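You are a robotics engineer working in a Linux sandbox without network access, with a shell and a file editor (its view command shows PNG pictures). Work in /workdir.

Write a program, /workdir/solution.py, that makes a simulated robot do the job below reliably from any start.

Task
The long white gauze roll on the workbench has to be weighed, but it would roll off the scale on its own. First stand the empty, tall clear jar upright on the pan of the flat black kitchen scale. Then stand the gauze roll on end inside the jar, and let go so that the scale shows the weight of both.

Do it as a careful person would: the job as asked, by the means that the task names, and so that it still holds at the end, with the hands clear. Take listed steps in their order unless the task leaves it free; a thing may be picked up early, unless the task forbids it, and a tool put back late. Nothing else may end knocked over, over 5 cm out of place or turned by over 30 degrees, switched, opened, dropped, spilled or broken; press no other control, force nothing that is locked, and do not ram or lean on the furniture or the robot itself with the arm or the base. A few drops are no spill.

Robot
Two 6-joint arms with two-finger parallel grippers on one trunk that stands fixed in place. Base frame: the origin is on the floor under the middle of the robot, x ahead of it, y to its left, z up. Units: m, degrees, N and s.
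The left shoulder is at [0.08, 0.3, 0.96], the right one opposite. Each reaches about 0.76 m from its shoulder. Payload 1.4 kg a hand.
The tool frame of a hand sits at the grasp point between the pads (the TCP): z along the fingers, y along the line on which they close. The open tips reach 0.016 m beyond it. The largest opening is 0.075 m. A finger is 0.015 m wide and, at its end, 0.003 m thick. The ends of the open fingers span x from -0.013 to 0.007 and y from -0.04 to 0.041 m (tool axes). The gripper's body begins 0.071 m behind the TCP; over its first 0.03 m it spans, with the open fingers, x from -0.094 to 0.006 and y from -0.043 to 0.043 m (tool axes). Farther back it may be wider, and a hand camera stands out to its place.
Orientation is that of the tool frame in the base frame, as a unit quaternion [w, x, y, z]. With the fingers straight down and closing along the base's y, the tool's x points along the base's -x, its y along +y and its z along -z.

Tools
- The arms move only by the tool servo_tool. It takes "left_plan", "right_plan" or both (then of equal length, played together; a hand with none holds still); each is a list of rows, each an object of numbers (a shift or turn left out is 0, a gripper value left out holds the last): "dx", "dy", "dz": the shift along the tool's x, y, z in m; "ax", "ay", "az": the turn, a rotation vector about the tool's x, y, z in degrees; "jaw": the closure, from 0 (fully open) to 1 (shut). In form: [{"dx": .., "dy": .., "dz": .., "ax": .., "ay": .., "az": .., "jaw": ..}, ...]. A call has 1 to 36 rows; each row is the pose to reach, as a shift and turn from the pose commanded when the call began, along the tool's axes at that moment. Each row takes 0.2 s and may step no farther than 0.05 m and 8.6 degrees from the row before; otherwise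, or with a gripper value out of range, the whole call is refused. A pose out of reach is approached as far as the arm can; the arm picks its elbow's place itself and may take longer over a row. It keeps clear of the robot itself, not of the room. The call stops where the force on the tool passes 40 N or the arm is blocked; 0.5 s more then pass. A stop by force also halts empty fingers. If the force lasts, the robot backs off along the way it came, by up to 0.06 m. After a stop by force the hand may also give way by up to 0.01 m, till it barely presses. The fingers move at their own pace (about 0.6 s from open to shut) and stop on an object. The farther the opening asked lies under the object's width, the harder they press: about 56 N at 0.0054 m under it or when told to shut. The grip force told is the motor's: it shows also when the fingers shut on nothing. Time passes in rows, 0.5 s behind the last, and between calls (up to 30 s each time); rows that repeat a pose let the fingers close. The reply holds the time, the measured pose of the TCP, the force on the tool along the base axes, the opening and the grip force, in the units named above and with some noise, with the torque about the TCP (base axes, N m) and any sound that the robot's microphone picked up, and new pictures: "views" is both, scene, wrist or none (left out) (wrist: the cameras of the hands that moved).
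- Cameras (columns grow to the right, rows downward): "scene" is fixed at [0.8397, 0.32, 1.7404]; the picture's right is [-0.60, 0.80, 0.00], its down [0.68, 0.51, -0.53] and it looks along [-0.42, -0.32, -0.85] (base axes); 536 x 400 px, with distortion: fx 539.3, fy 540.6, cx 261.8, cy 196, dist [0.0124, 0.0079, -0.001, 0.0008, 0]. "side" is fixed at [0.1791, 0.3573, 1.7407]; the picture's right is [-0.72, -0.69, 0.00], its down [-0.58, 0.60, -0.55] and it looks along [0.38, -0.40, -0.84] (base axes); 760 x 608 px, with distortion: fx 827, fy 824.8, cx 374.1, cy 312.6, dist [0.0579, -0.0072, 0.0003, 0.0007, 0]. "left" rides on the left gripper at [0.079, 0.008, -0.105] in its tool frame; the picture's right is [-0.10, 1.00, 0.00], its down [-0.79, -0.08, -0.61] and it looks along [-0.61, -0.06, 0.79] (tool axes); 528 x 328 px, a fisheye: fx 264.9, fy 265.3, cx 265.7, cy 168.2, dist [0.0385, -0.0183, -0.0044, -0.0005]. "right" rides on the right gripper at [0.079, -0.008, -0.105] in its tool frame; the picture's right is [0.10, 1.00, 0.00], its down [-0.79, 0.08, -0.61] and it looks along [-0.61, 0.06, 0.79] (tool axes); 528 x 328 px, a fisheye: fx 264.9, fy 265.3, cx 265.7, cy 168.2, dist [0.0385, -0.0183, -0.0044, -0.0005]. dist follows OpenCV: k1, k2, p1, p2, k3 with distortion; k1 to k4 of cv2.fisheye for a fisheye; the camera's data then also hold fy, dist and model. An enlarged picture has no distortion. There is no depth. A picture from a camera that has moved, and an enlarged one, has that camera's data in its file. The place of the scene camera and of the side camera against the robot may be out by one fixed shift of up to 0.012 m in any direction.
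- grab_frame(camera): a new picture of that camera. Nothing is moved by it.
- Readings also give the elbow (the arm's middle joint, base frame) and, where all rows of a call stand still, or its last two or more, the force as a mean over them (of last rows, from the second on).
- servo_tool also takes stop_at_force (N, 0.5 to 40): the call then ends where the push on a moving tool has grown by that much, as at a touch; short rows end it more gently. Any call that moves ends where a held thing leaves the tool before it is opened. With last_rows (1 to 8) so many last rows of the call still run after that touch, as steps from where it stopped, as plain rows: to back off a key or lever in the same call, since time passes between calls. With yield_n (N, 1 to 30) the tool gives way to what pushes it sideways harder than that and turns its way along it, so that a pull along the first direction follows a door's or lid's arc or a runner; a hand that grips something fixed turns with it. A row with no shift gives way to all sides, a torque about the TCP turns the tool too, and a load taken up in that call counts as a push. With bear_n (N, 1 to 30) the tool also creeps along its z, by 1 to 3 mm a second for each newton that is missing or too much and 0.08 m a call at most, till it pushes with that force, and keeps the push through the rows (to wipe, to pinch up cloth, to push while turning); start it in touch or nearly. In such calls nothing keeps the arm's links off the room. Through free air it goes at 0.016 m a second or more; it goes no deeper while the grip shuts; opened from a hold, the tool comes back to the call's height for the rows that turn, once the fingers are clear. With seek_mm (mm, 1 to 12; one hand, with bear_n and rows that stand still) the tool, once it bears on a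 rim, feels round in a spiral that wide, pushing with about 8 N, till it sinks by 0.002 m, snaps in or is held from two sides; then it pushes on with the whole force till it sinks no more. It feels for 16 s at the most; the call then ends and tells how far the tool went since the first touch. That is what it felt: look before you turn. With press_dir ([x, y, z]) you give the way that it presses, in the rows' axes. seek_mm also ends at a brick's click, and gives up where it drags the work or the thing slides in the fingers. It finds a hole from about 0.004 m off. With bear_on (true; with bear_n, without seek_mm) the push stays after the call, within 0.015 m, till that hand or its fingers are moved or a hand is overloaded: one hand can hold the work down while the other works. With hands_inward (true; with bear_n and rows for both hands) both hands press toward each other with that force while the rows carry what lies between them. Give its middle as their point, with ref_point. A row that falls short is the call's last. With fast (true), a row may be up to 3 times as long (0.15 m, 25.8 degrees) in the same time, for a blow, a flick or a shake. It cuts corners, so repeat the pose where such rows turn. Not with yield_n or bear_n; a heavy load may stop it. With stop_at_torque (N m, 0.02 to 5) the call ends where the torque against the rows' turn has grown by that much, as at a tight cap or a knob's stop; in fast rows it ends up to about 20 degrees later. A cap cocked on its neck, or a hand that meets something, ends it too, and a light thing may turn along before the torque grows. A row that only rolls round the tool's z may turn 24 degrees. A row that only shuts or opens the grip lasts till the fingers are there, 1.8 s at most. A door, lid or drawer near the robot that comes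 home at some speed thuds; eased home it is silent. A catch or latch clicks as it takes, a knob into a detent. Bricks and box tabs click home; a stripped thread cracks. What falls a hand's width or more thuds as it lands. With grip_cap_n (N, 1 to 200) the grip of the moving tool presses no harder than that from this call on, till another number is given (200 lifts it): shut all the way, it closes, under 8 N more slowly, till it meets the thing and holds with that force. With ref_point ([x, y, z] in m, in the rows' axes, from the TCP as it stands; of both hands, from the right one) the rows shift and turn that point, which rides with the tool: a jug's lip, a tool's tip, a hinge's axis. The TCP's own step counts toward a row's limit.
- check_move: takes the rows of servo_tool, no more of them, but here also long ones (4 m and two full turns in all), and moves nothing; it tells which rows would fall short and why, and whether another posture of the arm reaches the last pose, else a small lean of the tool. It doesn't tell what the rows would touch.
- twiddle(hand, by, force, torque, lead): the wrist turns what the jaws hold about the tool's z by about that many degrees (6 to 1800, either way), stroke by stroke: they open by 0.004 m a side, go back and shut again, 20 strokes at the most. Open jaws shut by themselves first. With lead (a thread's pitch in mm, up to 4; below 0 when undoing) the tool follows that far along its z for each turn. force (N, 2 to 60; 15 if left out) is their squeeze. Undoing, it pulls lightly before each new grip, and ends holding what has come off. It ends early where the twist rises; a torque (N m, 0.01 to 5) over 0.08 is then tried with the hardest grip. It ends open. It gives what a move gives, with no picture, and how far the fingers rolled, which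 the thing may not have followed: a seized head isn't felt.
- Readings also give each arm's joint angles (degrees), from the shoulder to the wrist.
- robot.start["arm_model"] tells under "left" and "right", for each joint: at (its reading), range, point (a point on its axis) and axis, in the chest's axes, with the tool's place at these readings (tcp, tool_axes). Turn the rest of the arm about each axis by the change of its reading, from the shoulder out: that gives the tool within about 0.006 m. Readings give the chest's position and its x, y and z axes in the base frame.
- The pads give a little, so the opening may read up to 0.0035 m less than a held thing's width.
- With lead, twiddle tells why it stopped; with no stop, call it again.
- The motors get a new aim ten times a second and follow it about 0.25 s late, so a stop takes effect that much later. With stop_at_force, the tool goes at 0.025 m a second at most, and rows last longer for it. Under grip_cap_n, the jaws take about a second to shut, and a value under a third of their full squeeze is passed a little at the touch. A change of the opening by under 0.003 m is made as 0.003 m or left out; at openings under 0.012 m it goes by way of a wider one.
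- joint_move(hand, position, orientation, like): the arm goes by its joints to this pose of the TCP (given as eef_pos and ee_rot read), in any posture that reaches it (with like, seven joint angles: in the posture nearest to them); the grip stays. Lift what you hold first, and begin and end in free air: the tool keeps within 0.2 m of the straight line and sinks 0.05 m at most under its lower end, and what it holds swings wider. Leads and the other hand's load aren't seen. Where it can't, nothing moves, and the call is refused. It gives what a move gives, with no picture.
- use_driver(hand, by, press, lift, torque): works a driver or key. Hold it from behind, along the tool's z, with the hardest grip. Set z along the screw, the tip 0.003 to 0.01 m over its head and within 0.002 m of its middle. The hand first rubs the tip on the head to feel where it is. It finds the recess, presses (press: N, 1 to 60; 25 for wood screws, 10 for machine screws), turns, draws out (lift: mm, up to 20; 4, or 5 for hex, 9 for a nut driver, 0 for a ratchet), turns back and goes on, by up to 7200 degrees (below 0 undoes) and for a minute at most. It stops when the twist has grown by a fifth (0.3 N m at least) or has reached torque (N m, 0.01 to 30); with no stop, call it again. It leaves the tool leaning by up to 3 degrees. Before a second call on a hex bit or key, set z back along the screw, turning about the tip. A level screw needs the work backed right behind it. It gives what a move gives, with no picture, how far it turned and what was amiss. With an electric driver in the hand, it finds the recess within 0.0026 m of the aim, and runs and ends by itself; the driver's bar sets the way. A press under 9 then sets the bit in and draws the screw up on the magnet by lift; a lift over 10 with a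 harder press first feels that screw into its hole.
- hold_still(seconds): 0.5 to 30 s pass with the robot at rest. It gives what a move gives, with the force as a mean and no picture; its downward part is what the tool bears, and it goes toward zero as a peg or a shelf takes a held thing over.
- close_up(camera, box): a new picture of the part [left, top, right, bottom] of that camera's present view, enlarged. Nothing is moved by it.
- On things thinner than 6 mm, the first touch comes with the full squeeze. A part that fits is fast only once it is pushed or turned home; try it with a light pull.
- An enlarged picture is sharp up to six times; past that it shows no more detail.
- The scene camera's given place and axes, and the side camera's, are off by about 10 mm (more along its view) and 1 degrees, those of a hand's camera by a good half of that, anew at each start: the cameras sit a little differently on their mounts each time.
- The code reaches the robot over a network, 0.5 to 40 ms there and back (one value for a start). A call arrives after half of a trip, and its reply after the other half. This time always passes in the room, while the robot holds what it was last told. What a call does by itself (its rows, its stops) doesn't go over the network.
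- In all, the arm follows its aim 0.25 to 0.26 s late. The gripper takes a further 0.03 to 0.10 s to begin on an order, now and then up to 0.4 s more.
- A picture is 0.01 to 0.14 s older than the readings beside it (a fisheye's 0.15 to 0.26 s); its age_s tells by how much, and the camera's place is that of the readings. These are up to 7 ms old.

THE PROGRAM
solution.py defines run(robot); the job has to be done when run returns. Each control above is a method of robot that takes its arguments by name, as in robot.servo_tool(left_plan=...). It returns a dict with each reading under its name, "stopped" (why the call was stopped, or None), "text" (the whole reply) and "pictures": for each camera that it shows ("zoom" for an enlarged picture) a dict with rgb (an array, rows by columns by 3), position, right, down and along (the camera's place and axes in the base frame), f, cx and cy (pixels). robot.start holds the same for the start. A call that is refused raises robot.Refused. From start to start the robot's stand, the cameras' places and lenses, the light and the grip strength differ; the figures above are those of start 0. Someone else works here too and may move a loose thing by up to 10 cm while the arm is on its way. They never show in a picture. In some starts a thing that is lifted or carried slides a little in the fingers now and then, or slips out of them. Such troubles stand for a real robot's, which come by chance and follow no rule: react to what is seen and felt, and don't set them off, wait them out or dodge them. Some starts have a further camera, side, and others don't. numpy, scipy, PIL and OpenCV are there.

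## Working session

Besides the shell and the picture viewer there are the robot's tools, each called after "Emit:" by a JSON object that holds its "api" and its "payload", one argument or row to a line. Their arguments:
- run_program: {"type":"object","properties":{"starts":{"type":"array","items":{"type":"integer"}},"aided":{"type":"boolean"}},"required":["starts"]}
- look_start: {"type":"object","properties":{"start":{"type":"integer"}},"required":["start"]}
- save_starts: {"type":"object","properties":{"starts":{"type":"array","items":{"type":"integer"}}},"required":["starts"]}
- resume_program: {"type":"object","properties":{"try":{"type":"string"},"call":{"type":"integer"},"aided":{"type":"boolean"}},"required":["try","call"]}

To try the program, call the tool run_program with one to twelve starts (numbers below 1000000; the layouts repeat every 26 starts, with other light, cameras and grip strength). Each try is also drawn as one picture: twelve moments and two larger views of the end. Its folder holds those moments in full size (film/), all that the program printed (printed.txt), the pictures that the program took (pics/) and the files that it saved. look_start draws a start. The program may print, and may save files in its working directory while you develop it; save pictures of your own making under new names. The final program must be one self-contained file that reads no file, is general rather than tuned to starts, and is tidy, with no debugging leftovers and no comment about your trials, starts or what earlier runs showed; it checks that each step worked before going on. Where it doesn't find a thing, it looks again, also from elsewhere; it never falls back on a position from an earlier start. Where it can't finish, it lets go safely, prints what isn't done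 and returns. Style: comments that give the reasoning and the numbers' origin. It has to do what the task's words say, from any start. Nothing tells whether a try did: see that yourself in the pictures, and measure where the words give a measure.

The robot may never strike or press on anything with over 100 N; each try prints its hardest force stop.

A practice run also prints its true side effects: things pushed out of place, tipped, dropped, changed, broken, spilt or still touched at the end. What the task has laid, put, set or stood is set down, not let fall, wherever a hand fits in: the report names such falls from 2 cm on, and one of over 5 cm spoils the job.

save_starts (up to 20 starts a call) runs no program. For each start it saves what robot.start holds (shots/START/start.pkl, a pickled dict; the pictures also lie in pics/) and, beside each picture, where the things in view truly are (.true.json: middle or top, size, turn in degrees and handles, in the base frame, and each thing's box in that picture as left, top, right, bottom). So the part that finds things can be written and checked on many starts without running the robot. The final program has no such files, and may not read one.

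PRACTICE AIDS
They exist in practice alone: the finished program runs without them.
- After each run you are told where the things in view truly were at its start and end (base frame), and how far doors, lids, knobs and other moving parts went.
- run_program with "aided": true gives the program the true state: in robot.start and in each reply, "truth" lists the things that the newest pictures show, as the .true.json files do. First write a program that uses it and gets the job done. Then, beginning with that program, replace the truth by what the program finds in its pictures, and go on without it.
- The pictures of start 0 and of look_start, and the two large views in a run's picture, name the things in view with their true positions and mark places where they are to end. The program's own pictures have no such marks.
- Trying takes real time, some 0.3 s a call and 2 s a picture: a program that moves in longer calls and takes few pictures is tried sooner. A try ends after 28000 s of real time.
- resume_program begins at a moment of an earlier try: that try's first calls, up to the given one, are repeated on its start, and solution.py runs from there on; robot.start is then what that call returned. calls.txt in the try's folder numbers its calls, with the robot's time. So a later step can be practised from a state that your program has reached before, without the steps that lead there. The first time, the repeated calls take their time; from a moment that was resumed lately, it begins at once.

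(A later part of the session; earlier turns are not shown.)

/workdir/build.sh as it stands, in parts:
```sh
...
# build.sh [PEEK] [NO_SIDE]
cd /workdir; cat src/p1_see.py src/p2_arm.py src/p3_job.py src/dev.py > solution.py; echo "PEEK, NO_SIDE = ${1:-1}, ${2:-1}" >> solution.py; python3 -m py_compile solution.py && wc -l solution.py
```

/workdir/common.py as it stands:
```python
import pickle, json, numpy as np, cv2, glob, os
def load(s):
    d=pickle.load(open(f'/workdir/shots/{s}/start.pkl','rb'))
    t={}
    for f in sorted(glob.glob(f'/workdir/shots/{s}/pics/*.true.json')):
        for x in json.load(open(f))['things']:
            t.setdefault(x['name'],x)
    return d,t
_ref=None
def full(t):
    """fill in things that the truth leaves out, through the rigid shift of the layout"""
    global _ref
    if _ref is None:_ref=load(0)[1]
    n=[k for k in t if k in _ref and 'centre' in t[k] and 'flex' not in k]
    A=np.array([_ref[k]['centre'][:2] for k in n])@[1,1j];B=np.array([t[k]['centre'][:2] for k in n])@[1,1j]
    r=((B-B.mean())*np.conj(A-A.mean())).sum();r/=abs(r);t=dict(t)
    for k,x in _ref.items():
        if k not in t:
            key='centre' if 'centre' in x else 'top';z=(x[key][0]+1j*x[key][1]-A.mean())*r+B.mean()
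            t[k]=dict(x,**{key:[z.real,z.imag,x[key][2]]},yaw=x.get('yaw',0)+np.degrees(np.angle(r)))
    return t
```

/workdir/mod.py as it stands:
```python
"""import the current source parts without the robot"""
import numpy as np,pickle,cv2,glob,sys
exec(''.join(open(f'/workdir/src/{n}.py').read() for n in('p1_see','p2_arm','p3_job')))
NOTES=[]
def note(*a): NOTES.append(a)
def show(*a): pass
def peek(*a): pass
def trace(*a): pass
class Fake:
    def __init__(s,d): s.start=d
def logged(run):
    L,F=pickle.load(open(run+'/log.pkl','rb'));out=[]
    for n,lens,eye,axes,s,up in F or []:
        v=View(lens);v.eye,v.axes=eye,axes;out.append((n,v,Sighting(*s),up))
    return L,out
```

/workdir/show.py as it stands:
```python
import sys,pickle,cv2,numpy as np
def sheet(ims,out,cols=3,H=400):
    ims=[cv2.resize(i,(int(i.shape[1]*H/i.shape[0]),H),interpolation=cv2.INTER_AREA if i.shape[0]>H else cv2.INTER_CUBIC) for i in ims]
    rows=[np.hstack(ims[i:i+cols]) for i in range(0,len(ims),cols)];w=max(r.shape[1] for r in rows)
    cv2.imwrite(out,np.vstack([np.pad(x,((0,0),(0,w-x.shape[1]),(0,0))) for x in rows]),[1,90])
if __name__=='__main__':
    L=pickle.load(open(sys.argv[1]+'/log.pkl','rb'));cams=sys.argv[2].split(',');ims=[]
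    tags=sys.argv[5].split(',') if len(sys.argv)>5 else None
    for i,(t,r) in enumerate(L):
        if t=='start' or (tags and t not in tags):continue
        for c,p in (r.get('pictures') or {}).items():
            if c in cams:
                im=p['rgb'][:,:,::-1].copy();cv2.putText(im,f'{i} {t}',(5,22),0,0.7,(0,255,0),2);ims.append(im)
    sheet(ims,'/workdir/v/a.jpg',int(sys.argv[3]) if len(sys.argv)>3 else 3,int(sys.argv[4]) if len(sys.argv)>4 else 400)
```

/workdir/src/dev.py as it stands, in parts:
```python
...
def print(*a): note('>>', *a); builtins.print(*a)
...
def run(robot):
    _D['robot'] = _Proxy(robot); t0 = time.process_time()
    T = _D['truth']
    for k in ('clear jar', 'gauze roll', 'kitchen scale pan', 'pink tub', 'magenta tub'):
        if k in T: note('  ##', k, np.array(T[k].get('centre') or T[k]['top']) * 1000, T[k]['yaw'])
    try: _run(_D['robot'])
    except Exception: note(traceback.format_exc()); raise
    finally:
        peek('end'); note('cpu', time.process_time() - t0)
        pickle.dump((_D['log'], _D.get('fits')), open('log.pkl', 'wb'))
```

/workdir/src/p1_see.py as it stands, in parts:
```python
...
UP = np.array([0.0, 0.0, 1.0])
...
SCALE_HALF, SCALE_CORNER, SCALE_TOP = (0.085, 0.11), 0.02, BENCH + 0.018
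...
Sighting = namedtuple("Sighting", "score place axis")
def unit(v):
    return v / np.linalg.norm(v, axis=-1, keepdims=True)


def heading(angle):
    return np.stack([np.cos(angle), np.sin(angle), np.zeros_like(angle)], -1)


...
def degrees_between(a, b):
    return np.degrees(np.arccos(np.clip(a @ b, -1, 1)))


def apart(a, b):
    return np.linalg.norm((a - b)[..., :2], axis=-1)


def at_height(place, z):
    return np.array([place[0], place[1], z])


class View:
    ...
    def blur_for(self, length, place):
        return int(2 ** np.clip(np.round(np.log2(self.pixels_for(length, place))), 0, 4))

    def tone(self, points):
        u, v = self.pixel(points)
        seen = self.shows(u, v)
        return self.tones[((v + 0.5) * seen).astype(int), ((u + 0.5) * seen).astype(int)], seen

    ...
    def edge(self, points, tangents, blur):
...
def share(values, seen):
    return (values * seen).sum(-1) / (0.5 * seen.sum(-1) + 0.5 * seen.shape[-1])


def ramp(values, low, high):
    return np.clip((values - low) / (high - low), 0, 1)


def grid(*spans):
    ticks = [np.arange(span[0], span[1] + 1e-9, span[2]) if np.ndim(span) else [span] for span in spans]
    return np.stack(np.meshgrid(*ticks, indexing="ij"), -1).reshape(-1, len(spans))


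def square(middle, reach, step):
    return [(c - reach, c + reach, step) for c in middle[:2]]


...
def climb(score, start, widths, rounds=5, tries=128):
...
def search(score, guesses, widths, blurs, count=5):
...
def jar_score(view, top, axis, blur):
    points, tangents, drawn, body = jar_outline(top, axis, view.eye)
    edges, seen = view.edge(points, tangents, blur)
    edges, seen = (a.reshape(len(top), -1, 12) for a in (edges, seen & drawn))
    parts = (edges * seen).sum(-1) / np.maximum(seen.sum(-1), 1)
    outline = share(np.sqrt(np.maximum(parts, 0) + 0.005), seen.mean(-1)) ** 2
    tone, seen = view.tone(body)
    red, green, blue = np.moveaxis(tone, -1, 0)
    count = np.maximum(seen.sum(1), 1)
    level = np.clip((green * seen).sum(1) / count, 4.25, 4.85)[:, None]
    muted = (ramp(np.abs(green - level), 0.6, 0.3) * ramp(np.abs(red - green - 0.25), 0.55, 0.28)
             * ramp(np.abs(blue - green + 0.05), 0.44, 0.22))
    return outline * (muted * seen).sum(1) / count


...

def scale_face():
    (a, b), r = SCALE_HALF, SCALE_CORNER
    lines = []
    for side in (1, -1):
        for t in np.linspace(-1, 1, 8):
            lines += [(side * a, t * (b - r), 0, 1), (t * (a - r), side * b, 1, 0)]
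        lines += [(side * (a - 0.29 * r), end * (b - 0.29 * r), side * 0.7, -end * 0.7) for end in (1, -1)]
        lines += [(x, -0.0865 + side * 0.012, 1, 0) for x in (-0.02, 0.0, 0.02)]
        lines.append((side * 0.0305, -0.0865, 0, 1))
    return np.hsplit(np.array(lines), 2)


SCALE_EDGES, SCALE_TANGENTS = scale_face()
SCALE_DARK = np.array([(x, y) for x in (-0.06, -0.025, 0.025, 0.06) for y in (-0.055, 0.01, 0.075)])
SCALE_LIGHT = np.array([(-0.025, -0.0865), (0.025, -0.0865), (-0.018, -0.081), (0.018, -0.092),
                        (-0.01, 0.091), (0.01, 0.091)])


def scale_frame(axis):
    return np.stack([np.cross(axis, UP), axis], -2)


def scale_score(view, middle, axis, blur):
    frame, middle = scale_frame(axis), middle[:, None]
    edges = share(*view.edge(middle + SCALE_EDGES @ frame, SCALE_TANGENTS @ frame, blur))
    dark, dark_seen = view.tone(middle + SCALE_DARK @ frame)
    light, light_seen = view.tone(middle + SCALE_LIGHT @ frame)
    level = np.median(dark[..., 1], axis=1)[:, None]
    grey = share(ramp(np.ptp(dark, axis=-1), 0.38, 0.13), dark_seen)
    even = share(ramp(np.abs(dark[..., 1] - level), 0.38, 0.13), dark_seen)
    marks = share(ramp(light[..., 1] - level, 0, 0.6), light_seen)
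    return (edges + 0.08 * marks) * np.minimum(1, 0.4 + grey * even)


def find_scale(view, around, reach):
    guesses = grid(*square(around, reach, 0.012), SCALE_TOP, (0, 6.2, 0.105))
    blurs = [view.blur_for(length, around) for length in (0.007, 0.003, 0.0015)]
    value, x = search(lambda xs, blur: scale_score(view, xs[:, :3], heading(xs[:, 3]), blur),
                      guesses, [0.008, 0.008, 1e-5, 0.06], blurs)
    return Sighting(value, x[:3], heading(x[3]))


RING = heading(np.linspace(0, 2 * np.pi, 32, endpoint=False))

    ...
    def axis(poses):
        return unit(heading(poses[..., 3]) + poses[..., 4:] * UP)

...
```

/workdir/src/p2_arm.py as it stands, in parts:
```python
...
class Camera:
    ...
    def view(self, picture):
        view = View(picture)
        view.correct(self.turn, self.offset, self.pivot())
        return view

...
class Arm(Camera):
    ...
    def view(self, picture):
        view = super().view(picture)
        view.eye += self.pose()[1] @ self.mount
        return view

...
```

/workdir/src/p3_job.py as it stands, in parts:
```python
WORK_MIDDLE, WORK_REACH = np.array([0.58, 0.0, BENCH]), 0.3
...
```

View /workdir/v/a.jpg

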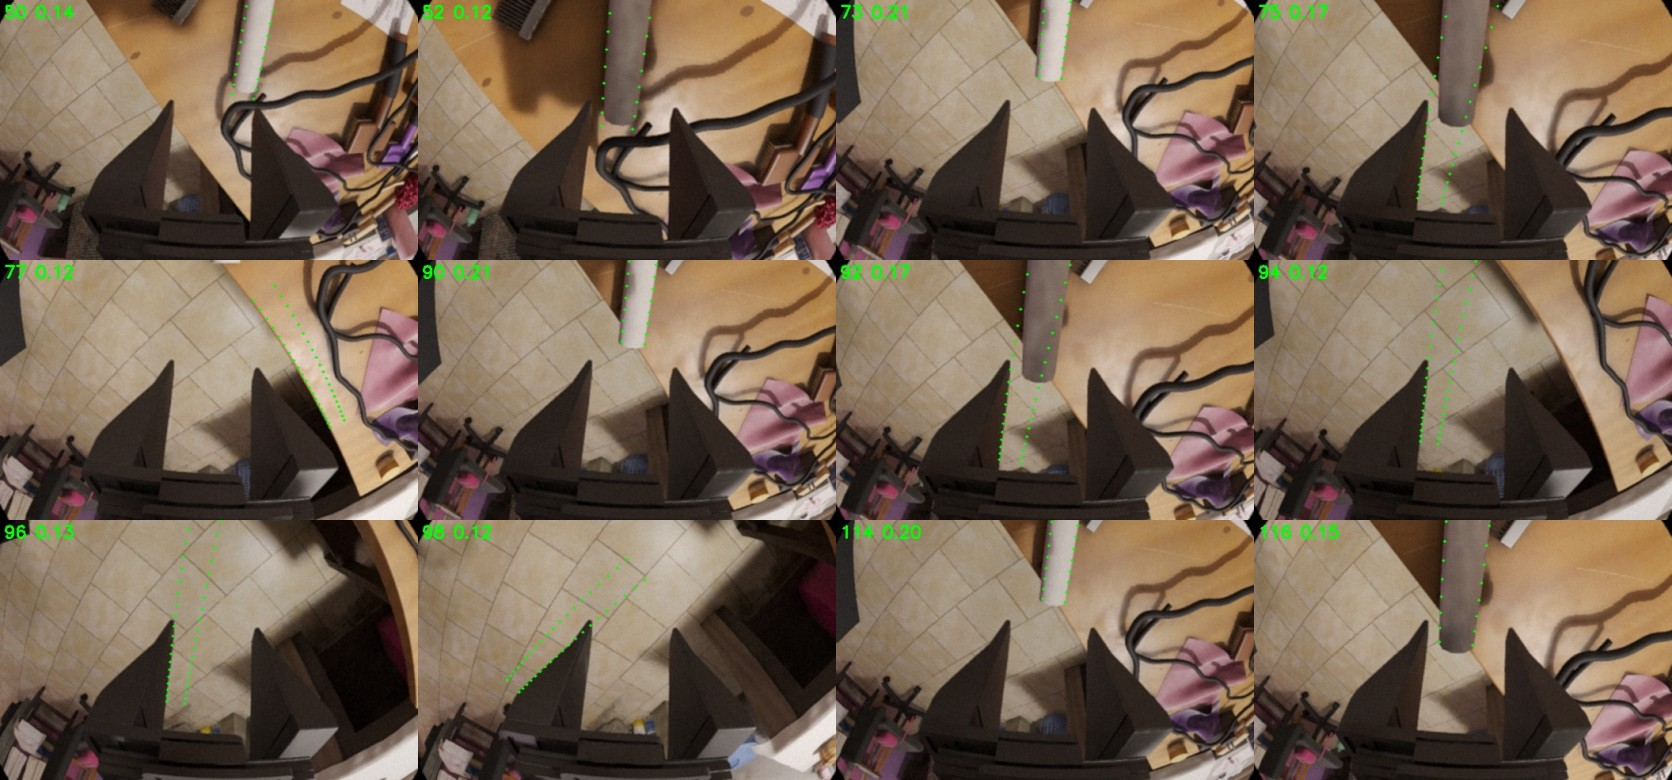

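```bash
cd /workdir && python3 - <<'E'
from mod import *
from show import sheet
L,F=logged('runs/009_start4')
ims=[]
for i,(n,kw,r) in enumerate(L):
    if 86<=i<=99:
        print(i,n,len(kw.get('right_plan',[])),np.round(np.array(r.get('right_eef_pos',[0]))*1000),r.get('right_contact_force'),r.get('right_opening'),r.get('stopped'),[ (t['name'][-4:],t['centre']) for t in r.get('truth') or [] if t['name'] in('clear jar','gauze roll')])
    if i in (87,90,92,97,98):
        for c,p in (r.get('pictures') or {}).items(): ims.append(p['rgb'][:,:,::-1])
L,F=logged('runs/009_start34')
for i in (1,7,8):
    for c,p in (L[i][2].get('pictures') or {}).items(): ims.append(p['rgb'][:,:,::-1])
sheet(ims,'v/a.jpg',4,330)
E
```

```text
86 close_up 0 [0] None None None [(' jar', [0.614, -0.068, 0.924]), ('roll', [0.617, -0.065, 1.154])]
87 grab_frame 0 [0] None None None [(' jar', [0.614, -0.068, 0.924]), ('roll', [0.617, -0.065, 1.154])]
88 servo_tool 10 [ 611.  -76. 1042.] [4.3, 2.1, 1.7] 0.0248 None [(' jar', [0.614, -0.068, 0.924]), ('roll', [0.617, -0.072, 0.99])]
89 servo_tool 1 [ 610.  -76. 1031.] [-1.6, -0.7, 2.6] 0.0248 None [(' jar', [0.614, -0.068, 0.924]), ('roll', [0.615, -0.073, 0.979])]
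90 grab_frame 0 [0] None None None [(' jar', [0.614, -0.068, 0.924]), ('roll', [0.615, -0.073, 0.979])]
91 servo_tool 6 [ 612.  -75. 1023.] [-0.2, 0.2, 3.9] 0.0248 None [(' jar', [0.616, -0.067, 0.924]), ('roll', [0.619, -0.071, 0.972])]
92 grab_frame 0 [0] None None None [(' jar', [0.616, -0.067, 0.924]), ('roll', [0.619, -0.071, 0.972])]
93 servo_tool 5 [ 612.  -75. 1023.] [-0.3, 0.0, 3.6] 0.0596 None [(' jar', [0.616, -0.068, 0.924]), ('roll', [0.626, -0.07, 0.96])]
94 servo_tool 4 [ 570.  -94. 1023.] [6.3, 2.5, 1.2] 0.0596 None [(' jar', [0.609, -0.094, 0.928]), ('roll', [0.59, -0.099, 0.962])]
95 servo_tool 2 [ 505. -120. 1028.] [5.6, 2.7, -1.2] 0.0596 None [(' jar', [0.625, -0.091, 0.924]), ('roll', [0.636, -0.096, 0.96])]
96 servo_tool 11 [ 348. -278. 1007.] [-0.1, 0.9, -1.7] 0.0596 None [(' jar', [0.625, -0.091, 0.924]), ('roll', [0.615, -0.105, 0.96])]
97 servo_tool 0 [ 347. -278. 1008.] [0.1, 0.8, -2.3] 0.0596 None [(' jar', [0.625, -0.091, 0.924]), ('roll', [0.615, -0.105, 0.96])]
98 grab_frame 0 [0] None None None [(' jar', [0.625, -0.091, 0.924]), ('roll', [0.615, -0.105, 0.96])]
99 grab_frame 0 [0] None None None [(' jar', [0.625, -0.091, 0.924]), ('roll', [0.615, -0.105, 0.96])]
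```

View /workdir/v/a.jpg

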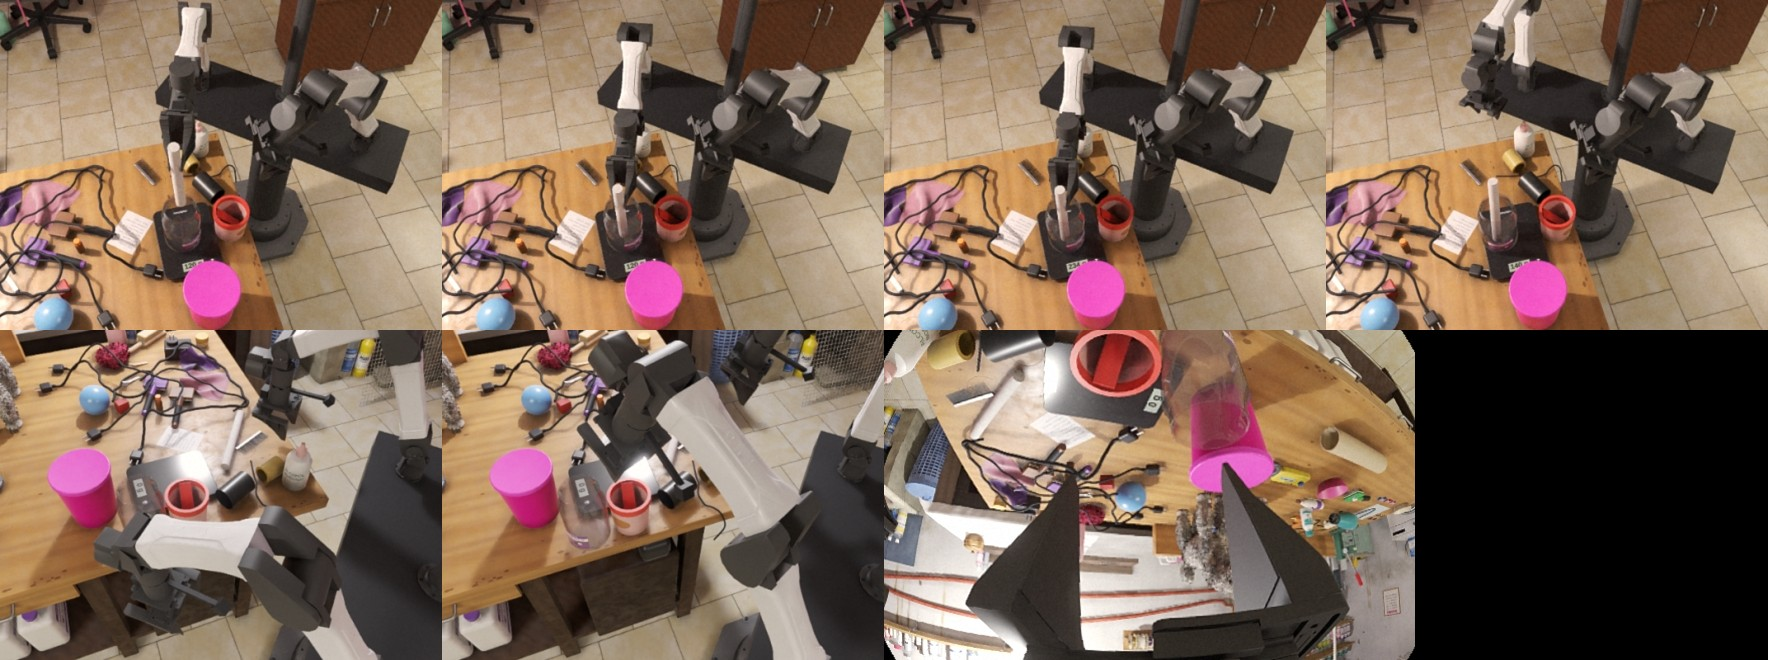

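```bash
cd /workdir && cut -c1-170 runs/009_start13/out.txt | grep -v "register\|tub\|settle\|views\|in the way\| scale \| jar 0\|off pan" | sed -n '66,110p'; python3 - <<'E'
from mod import *
L,F=logged('runs/009_start13')
for i,(n,kw,r) in enumerate(L):
    if (54<=i<=61 or 118<=i<=135) and n=='servo_tool':
        print(i,r['clock'],len(kw.get('right_plan',[])),np.round(np.array(r.get('right_eef_pos',[0]))*1000),r.get('right_contact_force'),r.get('right_opening'),r.get('right_gripper_force'),(r.get('stopped') or '')[:40],[ (t['centre']) for t in r.get('truth') or [] if t['name'] in('gauze roll',)])
E
```

```text
116 139.2 roll near 0.04 0.15 [414 -184 838] [-0.23 0.97 0.03]
118 141.8 at roll [0.33 0.89 1.6]
119 143.6 roll grip 25
120 143.6   ## gripped  jar [570 93 924] tilt 0 foot 838 roll [436 -171 839] tilt 153 foot 819 
122 145.5   ## rlift  jar [570 93 924] tilt 0 foot 838 roll [436 -167 868] tilt 125 foot 848 
123 148.3   ! servo_tool stopped in row 9 (right hand): the held thing left the tool; the commanded pose is now the measured one []
127 155.0 >> Setback: the roll slipped out of the fingers
134 155.8 upright roll 0.08 [571 100 849] [13.2 -5.4] [14.7 19.9 6.6]
134 155.8 roll scene 0.38 [510 -206 833] [-0.10 1.00 0.00]
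134 155.8 grip 37
134 155.8 grip 46
136 165.0 roll near 0.09 0.21 [508 -196 829] [-0.11 0.99 0.02]
138 166.6 roll near 0.04 0.15 [504 -192 832] [-0.10 0.99 0.00]
140 169.5 at roll [-0.36 -2.0 4.2]
141 171.3 roll grip 19.6
142 171.3   ## gripped  jar [570 93 924] tilt 0 foot 838 roll [530 -161 886] tilt 4 foot 870 
145 177.7 >> Setback: the fingers missed the roll
152 178.5 upright roll 0.10 [535 46 842] [-7.2 8.9] [-21 -33 0.26]
152 178.5 roll scene 0.37 [491 -187 833] [-0.10 1.00 0.00]
152 178.5 grip 34
152 178.5 grip 43
154 187.4 roll near 0.09 0.20 [493 -186 815] [-0.11 0.99 0.01]
156 189.0 roll near 0.04 0.16 [485 -179 833] [-0.10 0.99 0.03]
158 192.2 at roll [3.0 -2.9 11.3]
159 193.9 roll grip 26
160 193.9   ## gripped  jar [570 93 924] tilt 0 foot 838 roll [516 -160 833] tilt 112 foot 816 
164 197.5   ## rlift  jar [570 93 924] tilt 0 foot 838 roll [512 -155 860] tilt 139 foot 840 
167 203.4   ## rup  jar [570 93 924] tilt 0 foot 838 roll [566 -106 1162] tilt 93 foot 1055 
174 208.5 upright roll 0.16 [532 -24 1072] [0.09 0.70] [4.4 -26 18.9]
175 208.5   ## hover  jar [570 93 924] tilt 0 foot 838 roll [610 47 1154] tilt 92 foot 1045 
178 210.9 upright roll 0.13 [598 70 1037] [-10.7 5.4] [42 -7.8 -0.79]
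179 210.9   ## hover  jar [570 93 924] tilt 0 foot 838 roll [628 152 1119] tilt 92 foot 1011 
184 214.2 upright roll 0.14 [580 83 1033] [-6.0 1.6] [24 2.8 -6.0]
185 214.2   ## hover  jar [570 93 924] tilt 0 foot 838 roll [602 153 1125] tilt 103 foot 1013 
188 215.9 upright roll 0.21 [566 85 1027] [-1.4 5.5] [10.8 7.6 -10.6]
189 215.9   ## hover  jar [570 93 924] tilt 0 foot 838 roll [586 143 1132] tilt 107 foot 1020 
192 220.7   ## rdown0  jar [556 53 924] tilt 0 foot 838 roll [582 128 976] tilt 113 foot 868 
194 222.3   ## rdown  jar [549 34 924] tilt 0 foot 838 roll [579 126 948] tilt 113 foot 839 
207 235.1 plan 57 48
215 246.1 pinch 6.2
216 246.1   ## pinched  jar [549 24 925] tilt 1 foot 838 roll [690 98 851] tilt 167 foot 829 
220 248.5   ## lifted  jar [550 23 932] tilt 1 foot 845 roll [690 98 851] tilt 167 foot 829 
233 257.6   ## carried  jar [576 81 928] tilt 2 foot 839 roll [690 98 851] tilt 167 foot 829 [2.2 1.6 1.5 2.0 -1.2 -1.7 2.2 2.1 3.4 0.84 -2.6 -2.5]
234 258.5 lower 12.0 9.2 True
235 258.5   ## lowered  jar [573 83 926] tilt 2 foot 837 roll [690 98 851] tilt 167 foot 829 
54 57.4 5 [ 558. -220.  851.] [-3.8, -1.5, -0.4] 0.0254 50.0  [[0.526, -0.131, 0.834]]
56 59.0 5 [ 555. -219.  869.] [8.0, 1.0, -0.8] 0.0254 49.9  [[0.529, -0.127, 0.847]]
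57 59.7 1 [ 556. -220.  881.] [-0.2, 0.7, -1.8] 0.0254 50.0  [[0.531, -0.127, 0.859]]
59 61.5 16 [ 591. -213.  954.] [-1.1, -0.2, 0.3] 0.0 35.5 stopped in row 5 (right hand): the held  [[0.457, -0.166, 0.839]]
60 63.5 5 [ 591. -213.  954.] [-2.4, -0.5, -1.0] 0.0598 0.1  [[0.435, -0.171, 0.838]]
61 64.8 4 [ 560. -216.  985.] [5.2, 0.8, -0.9] 0.0598 0.0  [[0.435, -0.171, 0.838]]
118 143.6 5 [ 457. -257.  840.] [1.6, -0.8, 0.7] 0.025 49.8  [[0.436, -0.171, 0.839]]
120 145.5 6 [ 456. -257.  875.] [6.2, 0.2, -0.7] 0.025 50.3  [[0.436, -0.167, 0.868]]
122 148.3 16 [ 500. -219. 1032.] [-0.1, 0.0, -0.4] 0.0 38.5 stopped in row 9 (right hand): the held  [[0.525, -0.18, 0.833]]
123 150.2 5 [ 500. -219. 1032.] [0.1, -0.3, -0.2] 0.0599 0.0  [[0.525, -0.18, 0.833]]
124 151.6 4 [ 457. -223. 1055.] [4.9, 0.0, 0.4] 0.0599 0.0  [[0.525, -0.18, 0.833]]
125 152.7 3 [ 393. -232. 1107.] [-0.9, 0.7, -3.0] 0.0599 0.0  [[0.525, -0.18, 0.833]]
126 155.0 9 [ 389. -287. 1022.] [-5.8, 0.3, -3.5] 0.0599 0.1  [[0.525, -0.18, 0.833]]
127 155.8 0 [ 389. -287. 1022.] [-3.0, 0.2, -2.8] 0.0599 0.1  [[0.525, -0.18, 0.833]]
134 165.0 13 [ 523. -282.  929.] [3.3, -0.3, 1.5] 0.0529 0.0  [[0.525, -0.18, 0.833]]
```

View /workdir/runs/009_start13/film.png

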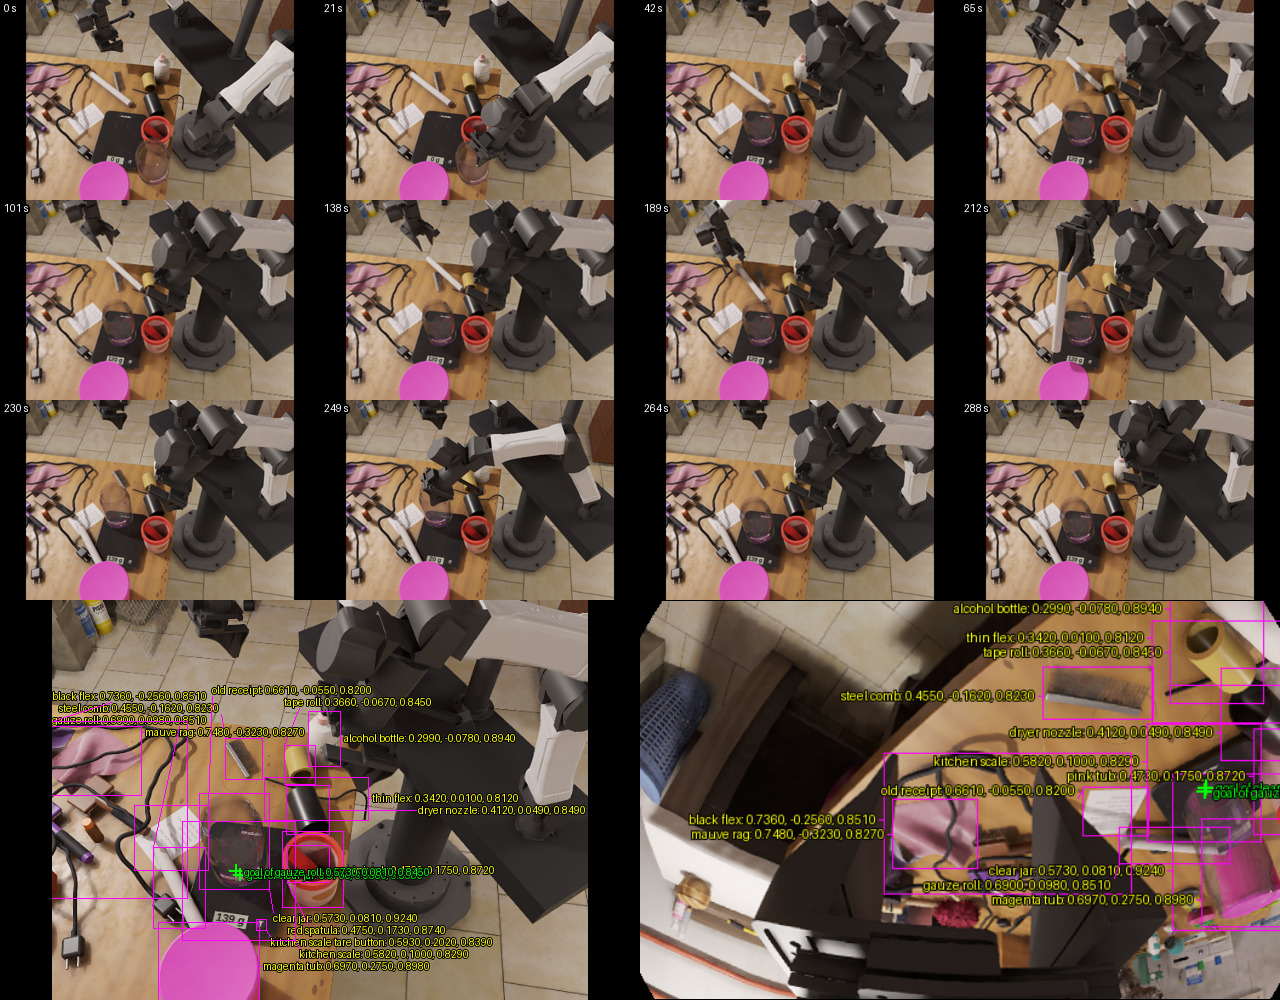

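```bash
cd /workdir && python3 - <<'E'
from mod import *
from common import *
from show import sheet
ims=[]
for s in range(0,40):
    d,t=load(s)
    ims.append(d['pictures']['scene']['rgb'][:,:,::-1].copy())
    cv2.putText(ims[-1],str(s),(5,40),0,1.4,(0,255,0),3)
sheet(ims,'v/a.jpg',8,180)
print([s for s in range(40) if 'side' in load(s)[0]['pictures']])
d,t=load(0)
for k in ('kitchen scale','gauze roll','clear jar'): print(t[k])
E
```

```text
[0, 1, 2, 3, 4, 5, 6, 7, 8, 9, 10, 11, 12, 13, 14, 15, 16, 17, 18, 19, 20, 21, 22, 23, 24, 25, 26, 27, 28, 29, 30, 31, 32, 33, 34, 35, 36, 37, 38, 39]
{'name': 'kitchen scale', 'centre': [0.625, 0.062, 0.829], 'size': [0.17, 0.22, 0.018], 'yaw': 138.0, 'tilt': 0, 'foot_top_z': [0.82, 0.838], 'box': [57, 226, 213, 297]}
{'name': 'gauze roll', 'centre': [0.55, -0.166, 0.833], 'size': [0.235, 0.026, 0.026], 'yaw': -75.0, 'tilt': 9, 'foot_top_z': [0.818, 0.848], 'box': [-9, 229, 45, 271]}
{'name': 'clear jar', 'centre': [0.59, 0.226, 0.906], 'size': [0.104, 0.099, 0.172], 'yaw': -142.0, 'tilt': 0, 'foot_top_z': [0.82, 0.992], 'box': [145, 235, 272, 409]}
```

View /workdir/v/a.jpg

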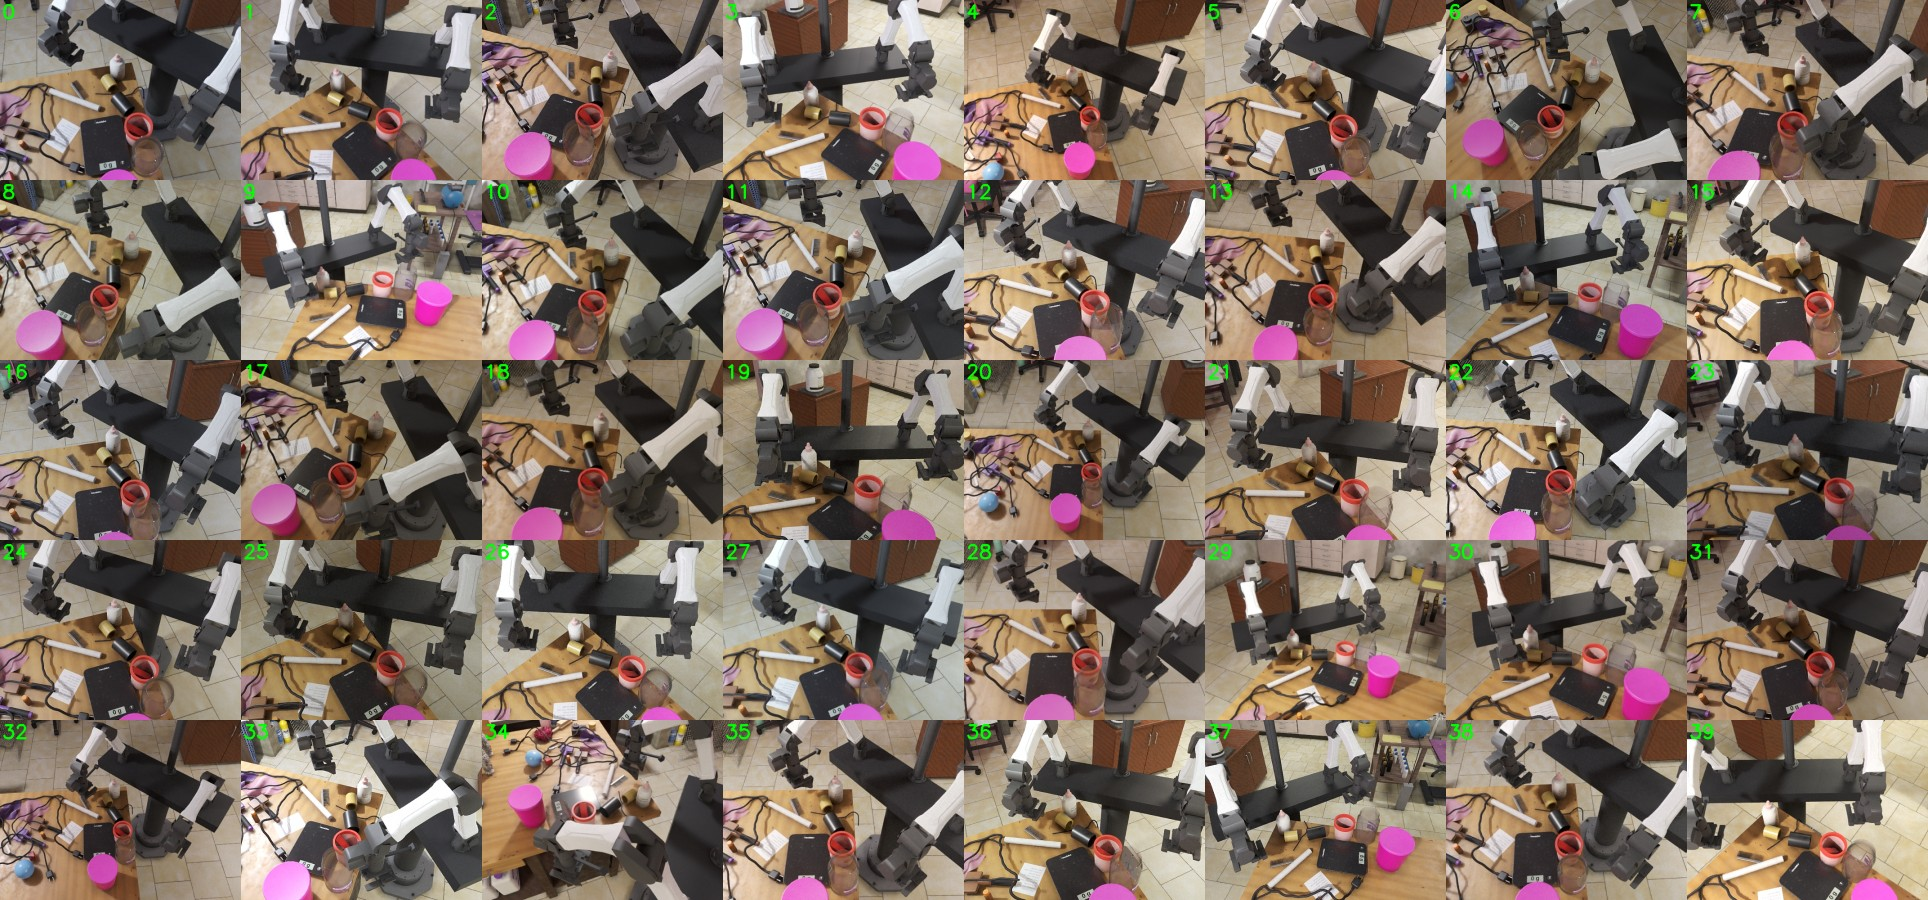

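```bash
cd /workdir && cp -r src src_009 && python3 - <<'E'
import re
s=open('src/p1_see.py').read()
a=s.index('def scale_face():'); b=s.index('RING = heading')
new='''def scale_face():
    (a, b), r = SCALE_HALF, SCALE_CORNER
    spots = np.linspace(-1, 1, 8)
    lines = [(side * a, t * (b - r), 0, 1) for side in (1, -1) for t in spots]
    lines += [(t * (a - r), side * b, 1, 0) for side in (1, -1) for t in spots]
    lines += [(side * (a - r + r * np.cos(t)), end * (b - r + r * np.sin(t)), side * np.sin(t), -end * np.cos(t))
              for side in (1, -1) for end in (1, -1) for t in (0.55, 1.0)]
    lines += [(x, -0.0865 + side * 0.012, 1, 0) for side in (1, -1) for x in (-0.02, 0.0, 0.02)]
    lines += [(side * 0.0305, -0.0865, 0, 1) for side in (1, -1)]
    return np.hsplit(np.array(lines), 2)


SCALE_EDGES, SCALE_TANGENTS = scale_face()
SCALE_DARK = np.array([(x, y) for x in (-0.065, -0.025, 0.025, 0.065) for y in (-0.055, 0.01, 0.07)])
SCALE_LIGHT = np.array([(-0.025, -0.0865), (0.025, -0.0865), (-0.018, -0.081), (0.018, -0.092),
                        (-0.01, 0.091), (0.01, 0.091)])


def scale_frame(axis):
    return np.stack([np.cross(axis, UP), axis], -2)


def scale_score(view, middle, axis, blur):
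    frame, middle = scale_frame(axis), middle[:, None]
    outline = all_round(*view.edge(middle + SCALE_EDGES @ frame, SCALE_TANGENTS @ frame, blur), 8)
    dark, dark_seen = view.tone(middle + SCALE_DARK @ frame)
    light, light_seen = view.tone(middle + SCALE_LIGHT @ frame)
    level = np.median(dark[..., 1], axis=1)[:, None]
    grey = mean_seen(ramp(np.ptp(dark, axis=-1), 0.4, 0.2), dark_seen)
    marks = share(ramp(light[..., 1] - level, 0, 0.6), light_seen)
    return outline * (0.75 + 0.5 * marks) * ramp(grey, 0.0, 0.8)


def find_scale(view, around, reach, give=1e-5):
    guesses = grid(*square(around, reach, 0.012), SCALE_TOP, (0, 6.2, 0.105))
    blurs = [view.blur_for(length, around) for length in (0.007, 0.003, 0.0015)]
    value, x = search(lambda xs, blur: scale_score(view, xs[:, :3], heading(xs[:, 3]), blur),
                      guesses, [0.008, 0.008, give, 0.06], blurs, count=8)
    return Sighting(value, x[:3], heading(x[3]))


'''
s=s[:a]+new+s[b:]
s=s.replace('''def ramp(values''','''def mean_seen(values, seen):
    return (values * seen).sum(-1) / np.maximum(seen.sum(-1), 1)


def all_round(edges, seen, size):
    edges, seen = (a.reshape(len(a), -1, size) for a in (edges, seen))
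    return share(np.sqrt(np.maximum(mean_seen(edges, seen), 0) + 0.005), seen.mean(-1)) ** 2


def ramp(values''')
s=s.replace('''    edges, seen = (a.reshape(len(top), -1, 12) for a in (edges, seen & drawn))
    parts = (edges * seen).sum(-1) / np.maximum(seen.sum(-1), 1)
    outline = share(np.sqrt(np.maximum(parts, 0) + 0.005), seen.mean(-1)) ** 2
''','''    outline = all_round(edges, seen & drawn, 12)
''')
open('src/p1_see.py','w').write(s)
E
cat > b_scale.py <<'E'
from mod import *
from common import *
import time
def truth_scale(t):
    c=np.array(t['kitchen scale']['centre']);p=t['kitchen scale pan'];p=np.array(p.get('centre') or p['top'])
    return at_height(c,SCALE_TOP),unit((p-c)*[1,1,0])
def false_best(view,c,ax,give):
    guesses = grid(*square(WORK_MIDDLE, .3, 0.012), SCALE_TOP, (0, 6.2, 0.105))
    blurs = [view.blur_for(length, WORK_MIDDLE) for length in (0.007, 0.003, 0.0015)]
    def sc(xs,b):
        return scale_score(view, xs[:, :3], heading(xs[:, 3]), b)*((apart(xs[:,:3],c)>0.1)|(np.abs(heading(xs[:,3])@ax)<0.9))
    return search(sc,guesses,[.008,.008,give,.06],blurs,count=8)[0]
if __name__=='__main__':
  for s in range(int(sys.argv[1]),int(sys.argv[2])):
    d,t=load(s);t=full(t);c,ax=truth_scale(t);o=[]
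    for cam in ('scene','side'):
        v=View(d['pictures'][cam]);r=find_scale(v,WORK_MIDDLE,.3)
        flip=climb(lambda xs:scale_score(v,xs[:,:3],heading(xs[:,3]),1),np.r_[r.place,np.arctan2(-r.axis[1],-r.axis[0])],[.002,.002,1e-5,.01])[0]
        o.append('%.2f d%3.0f a%3.0f flip %.2f false %.2f'%(r.score,apart(r.place,c)*1000,degrees_between(r.axis,ax),flip,false_best(v,c,ax,1e-5)))
    print(s,' | '.join(o),flush=True)
E
(python3 b_scale.py 0 20 > o1.txt & python3 b_scale.py 20 40 > o2.txt; wait); cat o1.txt o2.txt
```

```text
0 0.47 d 26 a  1 flip 0.26 false 0.12 | 0.37 d  0 a  0 flip 0.24 false 0.10
1 0.40 d 20 a  1 flip 0.22 false 0.14 | 0.29 d  7 a  3 flip 0.16 false 0.11
2 0.30 d 23 a  1 flip 0.16 false 0.10 | 0.47 d 10 a  0 flip 0.28 false 0.14
3 0.42 d 24 a  0 flip 0.23 false 0.13 | 0.43 d 21 a  1 flip 0.23 false 0.14
4 0.34 d 34 a  0 flip 0.25 false 0.12 | 0.41 d  5 a  1 flip 0.23 false 0.12
5 0.36 d 21 a  4 flip 0.19 false 0.12 | 0.33 d  2 a  2 flip 0.21 false 0.10
6 0.38 d  9 a  2 flip 0.21 false 0.10 | 0.39 d 14 a  2 flip 0.21 false 0.12
7 0.24 d 25 a  1 flip 0.14 false 0.09 | 0.48 d 12 a  1 flip 0.26 false 0.11
8 0.25 d  9 a  1 flip 0.12 false 0.10 | 0.35 d 20 a  2 flip 0.18 false 0.12
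9 0.53 d 23 a  2 flip 0.32 false 0.11 | 0.20 d 14 a  2 flip 0.14 false 0.10
10 0.19 d 32 a  1 flip 0.12 false 0.11 | 0.48 d  9 a  1 flip 0.27 false 0.12
11 0.29 d 21 a  0 flip 0.14 false 0.11 | 0.52 d 12 a  0 flip 0.30 false 0.13
12 0.28 d 29 a  2 flip 0.18 false 0.14 | 0.45 d 13 a  0 flip 0.24 false 0.12
13 0.34 d 20 a  2 flip 0.17 false 0.10 | 0.53 d  5 a  1 flip 0.33 false 0.13
14 0.51 d 14 a  0 flip 0.30 false 0.10 | 0.21 d  6 a  1 flip 0.18 false 0.10
15 0.37 d  4 a  1 flip 0.24 false 0.13 | 0.46 d 21 a  2 flip 0.26 false 0.12
16 0.21 d 31 a  1 flip 0.14 false 0.12 | 0.48 d 12 a  1 flip 0.30 false 0.14
17 0.28 d 25 a  1 flip 0.14 false 0.10 | 0.54 d 17 a  1 flip 0.34 false 0.13
18 0.26 d  6 a  2 flip 0.15 false 0.12 | 0.48 d  7 a  1 flip 0.27 false 0.11
19 0.30 d 23 a  1 flip 0.19 false 0.10 | 0.17 d 12 a  1 flip 0.11 false 0.09
20 0.28 d 30 a  0 flip 0.24 false 0.11 | 0.29 d 22 a  0 flip 0.18 false 0.10
21 0.19 d 14 a  1 flip 0.13 false 0.13 | 0.44 d  5 a  2 flip 0.26 false 0.11
22 0.21 d  5 a  1 flip 0.12 false 0.11 | 0.46 d  6 a  1 flip 0.26 false 0.12
23 0.22 d 20 a  2 flip 0.14 false 0.14 | 0.52 d  4 a  2 flip 0.32 false 0.12
24 0.42 d 13 a  1 flip 0.22 false 0.10 | 0.34 d 10 a  1 flip 0.21 false 0.15
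25 0.43 d 11 a  0 flip 0.23 false 0.13 | 0.18 d 13 a  0 flip 0.12 false 0.09
26 0.25 d 10 a  1 flip 0.15 false 0.12 | 0.36 d 20 a  1 flip 0.21 false 0.11
27 0.27 d 24 a  2 flip 0.15 false 0.12 | 0.39 d 14 a  2 flip 0.22 false 0.10
28 0.31 d 14 a  2 flip 0.21 false 0.09 | 0.47 d 19 a  1 flip 0.26 false 0.12
29 0.45 d  9 a  0 flip 0.30 false 0.11 | 0.20 d 23 a  0 flip 0.14 false 0.09
30 0.49 d 23 a  2 flip 0.28 false 0.10 | 0.10 d363 a 93 flip 0.09 false 0.10
31 0.37 d 11 a  2 flip 0.22 false 0.16 | 0.35 d 26 a  3 flip 0.21 false 0.10
32 0.32 d 28 a  1 flip 0.24 false 0.11 | 0.38 d 21 a  1 flip 0.20 false 0.10
33 0.22 d  3 a  1 flip 0.14 false 0.11 | 0.49 d 13 a  1 flip 0.28 false 0.13
34 0.19 d 51 a  1 flip 0.14 false 0.10 | 0.18 d 36 a  1 flip 0.13 false 0.13
35 0.23 d 11 a  1 flip 0.16 false 0.10 | 0.54 d 18 a  1 flip 0.33 false 0.11
36 0.33 d  9 a  2 flip 0.19 false 0.13 | 0.19 d 11 a  3 flip 0.12 false 0.10
37 0.55 d 16 a  1 flip 0.32 false 0.14 | 0.21 d  2 a  0 flip 0.17 false 0.08
38 0.38 d  7 a  1 flip 0.20 false 0.09 | 0.32 d  3 a  0 flip 0.17 false 0.13
39 0.33 d  8 a  1 flip 0.19 false 0.13 | 0.39 d 15 a  1 flip 0.24 false 0.12
```

```bash
cd /workdir && cat > b_scale2.py <<'E'
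from b_scale import *
for run in sys.argv[1:]:
    L,F=logged(run);T={}
    for n,kw,r in L[:12]:
        for t in r.get('truth') or []:T[t['name']]=t
    c,ax=truth_scale(full(T));last=None
    for i,(n,kw,r) in enumerate(L[:60]):
        if n!='grab_frame' or kw['camera'] not in('left','right'):continue
        v=View(r['pictures'][kw['camera']]);o=''
        for give in (1e-5,.012):
            r=find_scale(v,WORK_MIDDLE,.3,give)
            o+=' | %.2f d%3.0f z%3.0f a%3.0f false %.2f'%(r.score,apart(r.place,c)*1000,(r.place[2]-SCALE_TOP)*1000,degrees_between(r.axis,ax),false_best(v,c,ax,give))
        print(run[-7:],i,kw['camera'],np.round(v.eye,2),o,flush=True)
E
(python3 b_scale2.py runs/009_start13 runs/009_start4 > o1.txt & python3 b_scale2.py runs/009_start34 > o2.txt; wait); cat o1.txt o2.txt
```

```text
start13 3 left [0.17 0.31 1.09]  | 0.09 d224 z -0 a 55 false 0.09 | 0.10 d 90 z 10 a126 false 0.10
start13 5 right [ 0.26 -0.31  1.09]  | 0.09 d 61 z -0 a  3 false 0.06 | 0.16 d 13 z 21 a  2 false 0.10
start13 8 left [0.27 0.37 1.19]  | 0.07 d203 z -0 a 31 false 0.07 | 0.08 d212 z -6 a 32 false 0.08
start13 13 left [0.38 0.29 1.08]  | 0.15 d 16 z -0 a  0 false 0.06 | 0.16 d 17 z -3 a  1 false 0.06
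start13 45 left [0.33 0.3  1.18]  | 0.18 d 31 z -0 a  1 false 0.08 | 0.26 d 21 z 11 a  1 false 0.08
start13 49 right [ 0.48 -0.16  1.04]  | 0.05 d390 z -0 a 16 false 0.05 | 0.07 d411 z-18 a177 false 0.07
start13 51 right [ 0.52 -0.16  0.98]  | 0.06 d462 z  0 a 59 false 0.06 | 0.06 d469 z -6 a 58 false 0.06
_start4 3 left [0.26 0.31 1.09]  | 0.09 d 93 z -0 a 47 false 0.09 | 0.10 d137 z-10 a 93 false 0.10
_start4 5 right [ 0.26 -0.31  1.09]  | 0.15 d 78 z -0 a 11 false 0.10 | 0.15 d 83 z -3 a 12 false 0.13
_start4 8 left [0.37 0.28 1.18]  | 0.17 d 22 z  0 a  0 false 0.08 | 0.19 d 12 z  8 a  1 false 0.11
_start4 13 left [0.44 0.17 1.08]  | 0.11 d 26 z  0 a  3 false 0.09 | 0.20 d 15 z  9 a  2 false 0.10
_start4 48 left [0.4  0.2  1.16]  | 0.20 d 15 z -0 a  2 false 0.08 | 0.21 d 20 z -6 a  3 false 0.08
_start4 52 right [ 0.47 -0.28  1.03]  | 0.09 d163 z -0 a137 false 0.09 | 0.10 d168 z -8 a136 false 0.10
_start4 54 right [ 0.58 -0.18  1.04]  | 0.06 d232 z -0 a 37 false 0.06 | 0.06 d281 z -5 a120 false 0.06
_start4 56 right [ 0.51 -0.27  1.01]  | 0.08 d154 z -0 a138 false 0.08 | 0.09 d154 z -2 a137 false 0.09
_start4 58 right [ 0.51 -0.3   0.99]  | 0.04 d239 z -0 a120 false 0.04 | 0.05 d326 z-34 a154 false 0.05
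start34 3 left [0.26 0.31 1.09]  | 0.12 d166 z -0 a101 false 0.12 | 0.16 d166 z-14 a101 false 0.16
start34 5 right [ 0.26 -0.31  1.09]  | 0.16 d 25 z -0 a  3 false 0.07 | 0.17 d 26 z  5 a  3 false 0.08
start34 8 left [0.36 0.18 1.17]  | 0.14 d 90 z -0 a  5 false 0.09 | 0.14 d 98 z -4 a  4 false 0.13
start34 9 left [0.36 0.18 1.17]  | 0.14 d 91 z -0 a  5 false 0.10 | 0.14 d100 z -5 a  4 false 0.14
start34 13 left [0.42 0.28 1.16]  | 0.10 d295 z  0 a145 false 0.10 | 0.12 d 48 z 22 a  8 false 0.14
start34 14 left [0.42 0.28 1.16]  | 0.10 d270 z  0 a118 false 0.10 | 0.13 d 44 z 24 a  6 false 0.14
start34 18 left [0.22 0.22 1.17]  | 0.13 d163 z -0 a 91 false 0.13 | 0.11 d161 z -2 a 81 false 0.11
start34 23 left [0.33 0.34 1.15]  | 0.12 d317 z  0 a142 false 0.12 | 0.12 d221 z 25 a 55 false 0.12
start34 28 left [0.3  0.17 1.18]  | 0.15 d 99 z -0 a  3 false 0.15 | 0.16 d 88 z  8 a  3 false 0.15
start34 33 left [0.43 0.19 1.1 ]  | 0.11 d 58 z -0 a170 false 0.10 | 0.18 d 23 z 22 a  3 false 0.10
start34 39 left [0.31 0.23 1.17]  | 0.10 d314 z  0 a146 false 0.10 | 0.12 d102 z-18 a 93 false 0.12
start34 44 left [0.43 0.2  1.1 ]  | 0.10 d247 z  0 a 76 false 0.10 | 0.18 d 19 z 21 a  3 false 0.10
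start34 50 left [0.31 0.23 1.17]  | 0.11 d321 z  0 a145 false 0.11 | 0.11 d243 z 29 a 63 false 0.11
start34 55 left [0.44 0.19 1.1 ]  | 0.10 d 55 z -0 a  2 false 0.09 | 0.18 d 19 z 21 a  5 false 0.09
```

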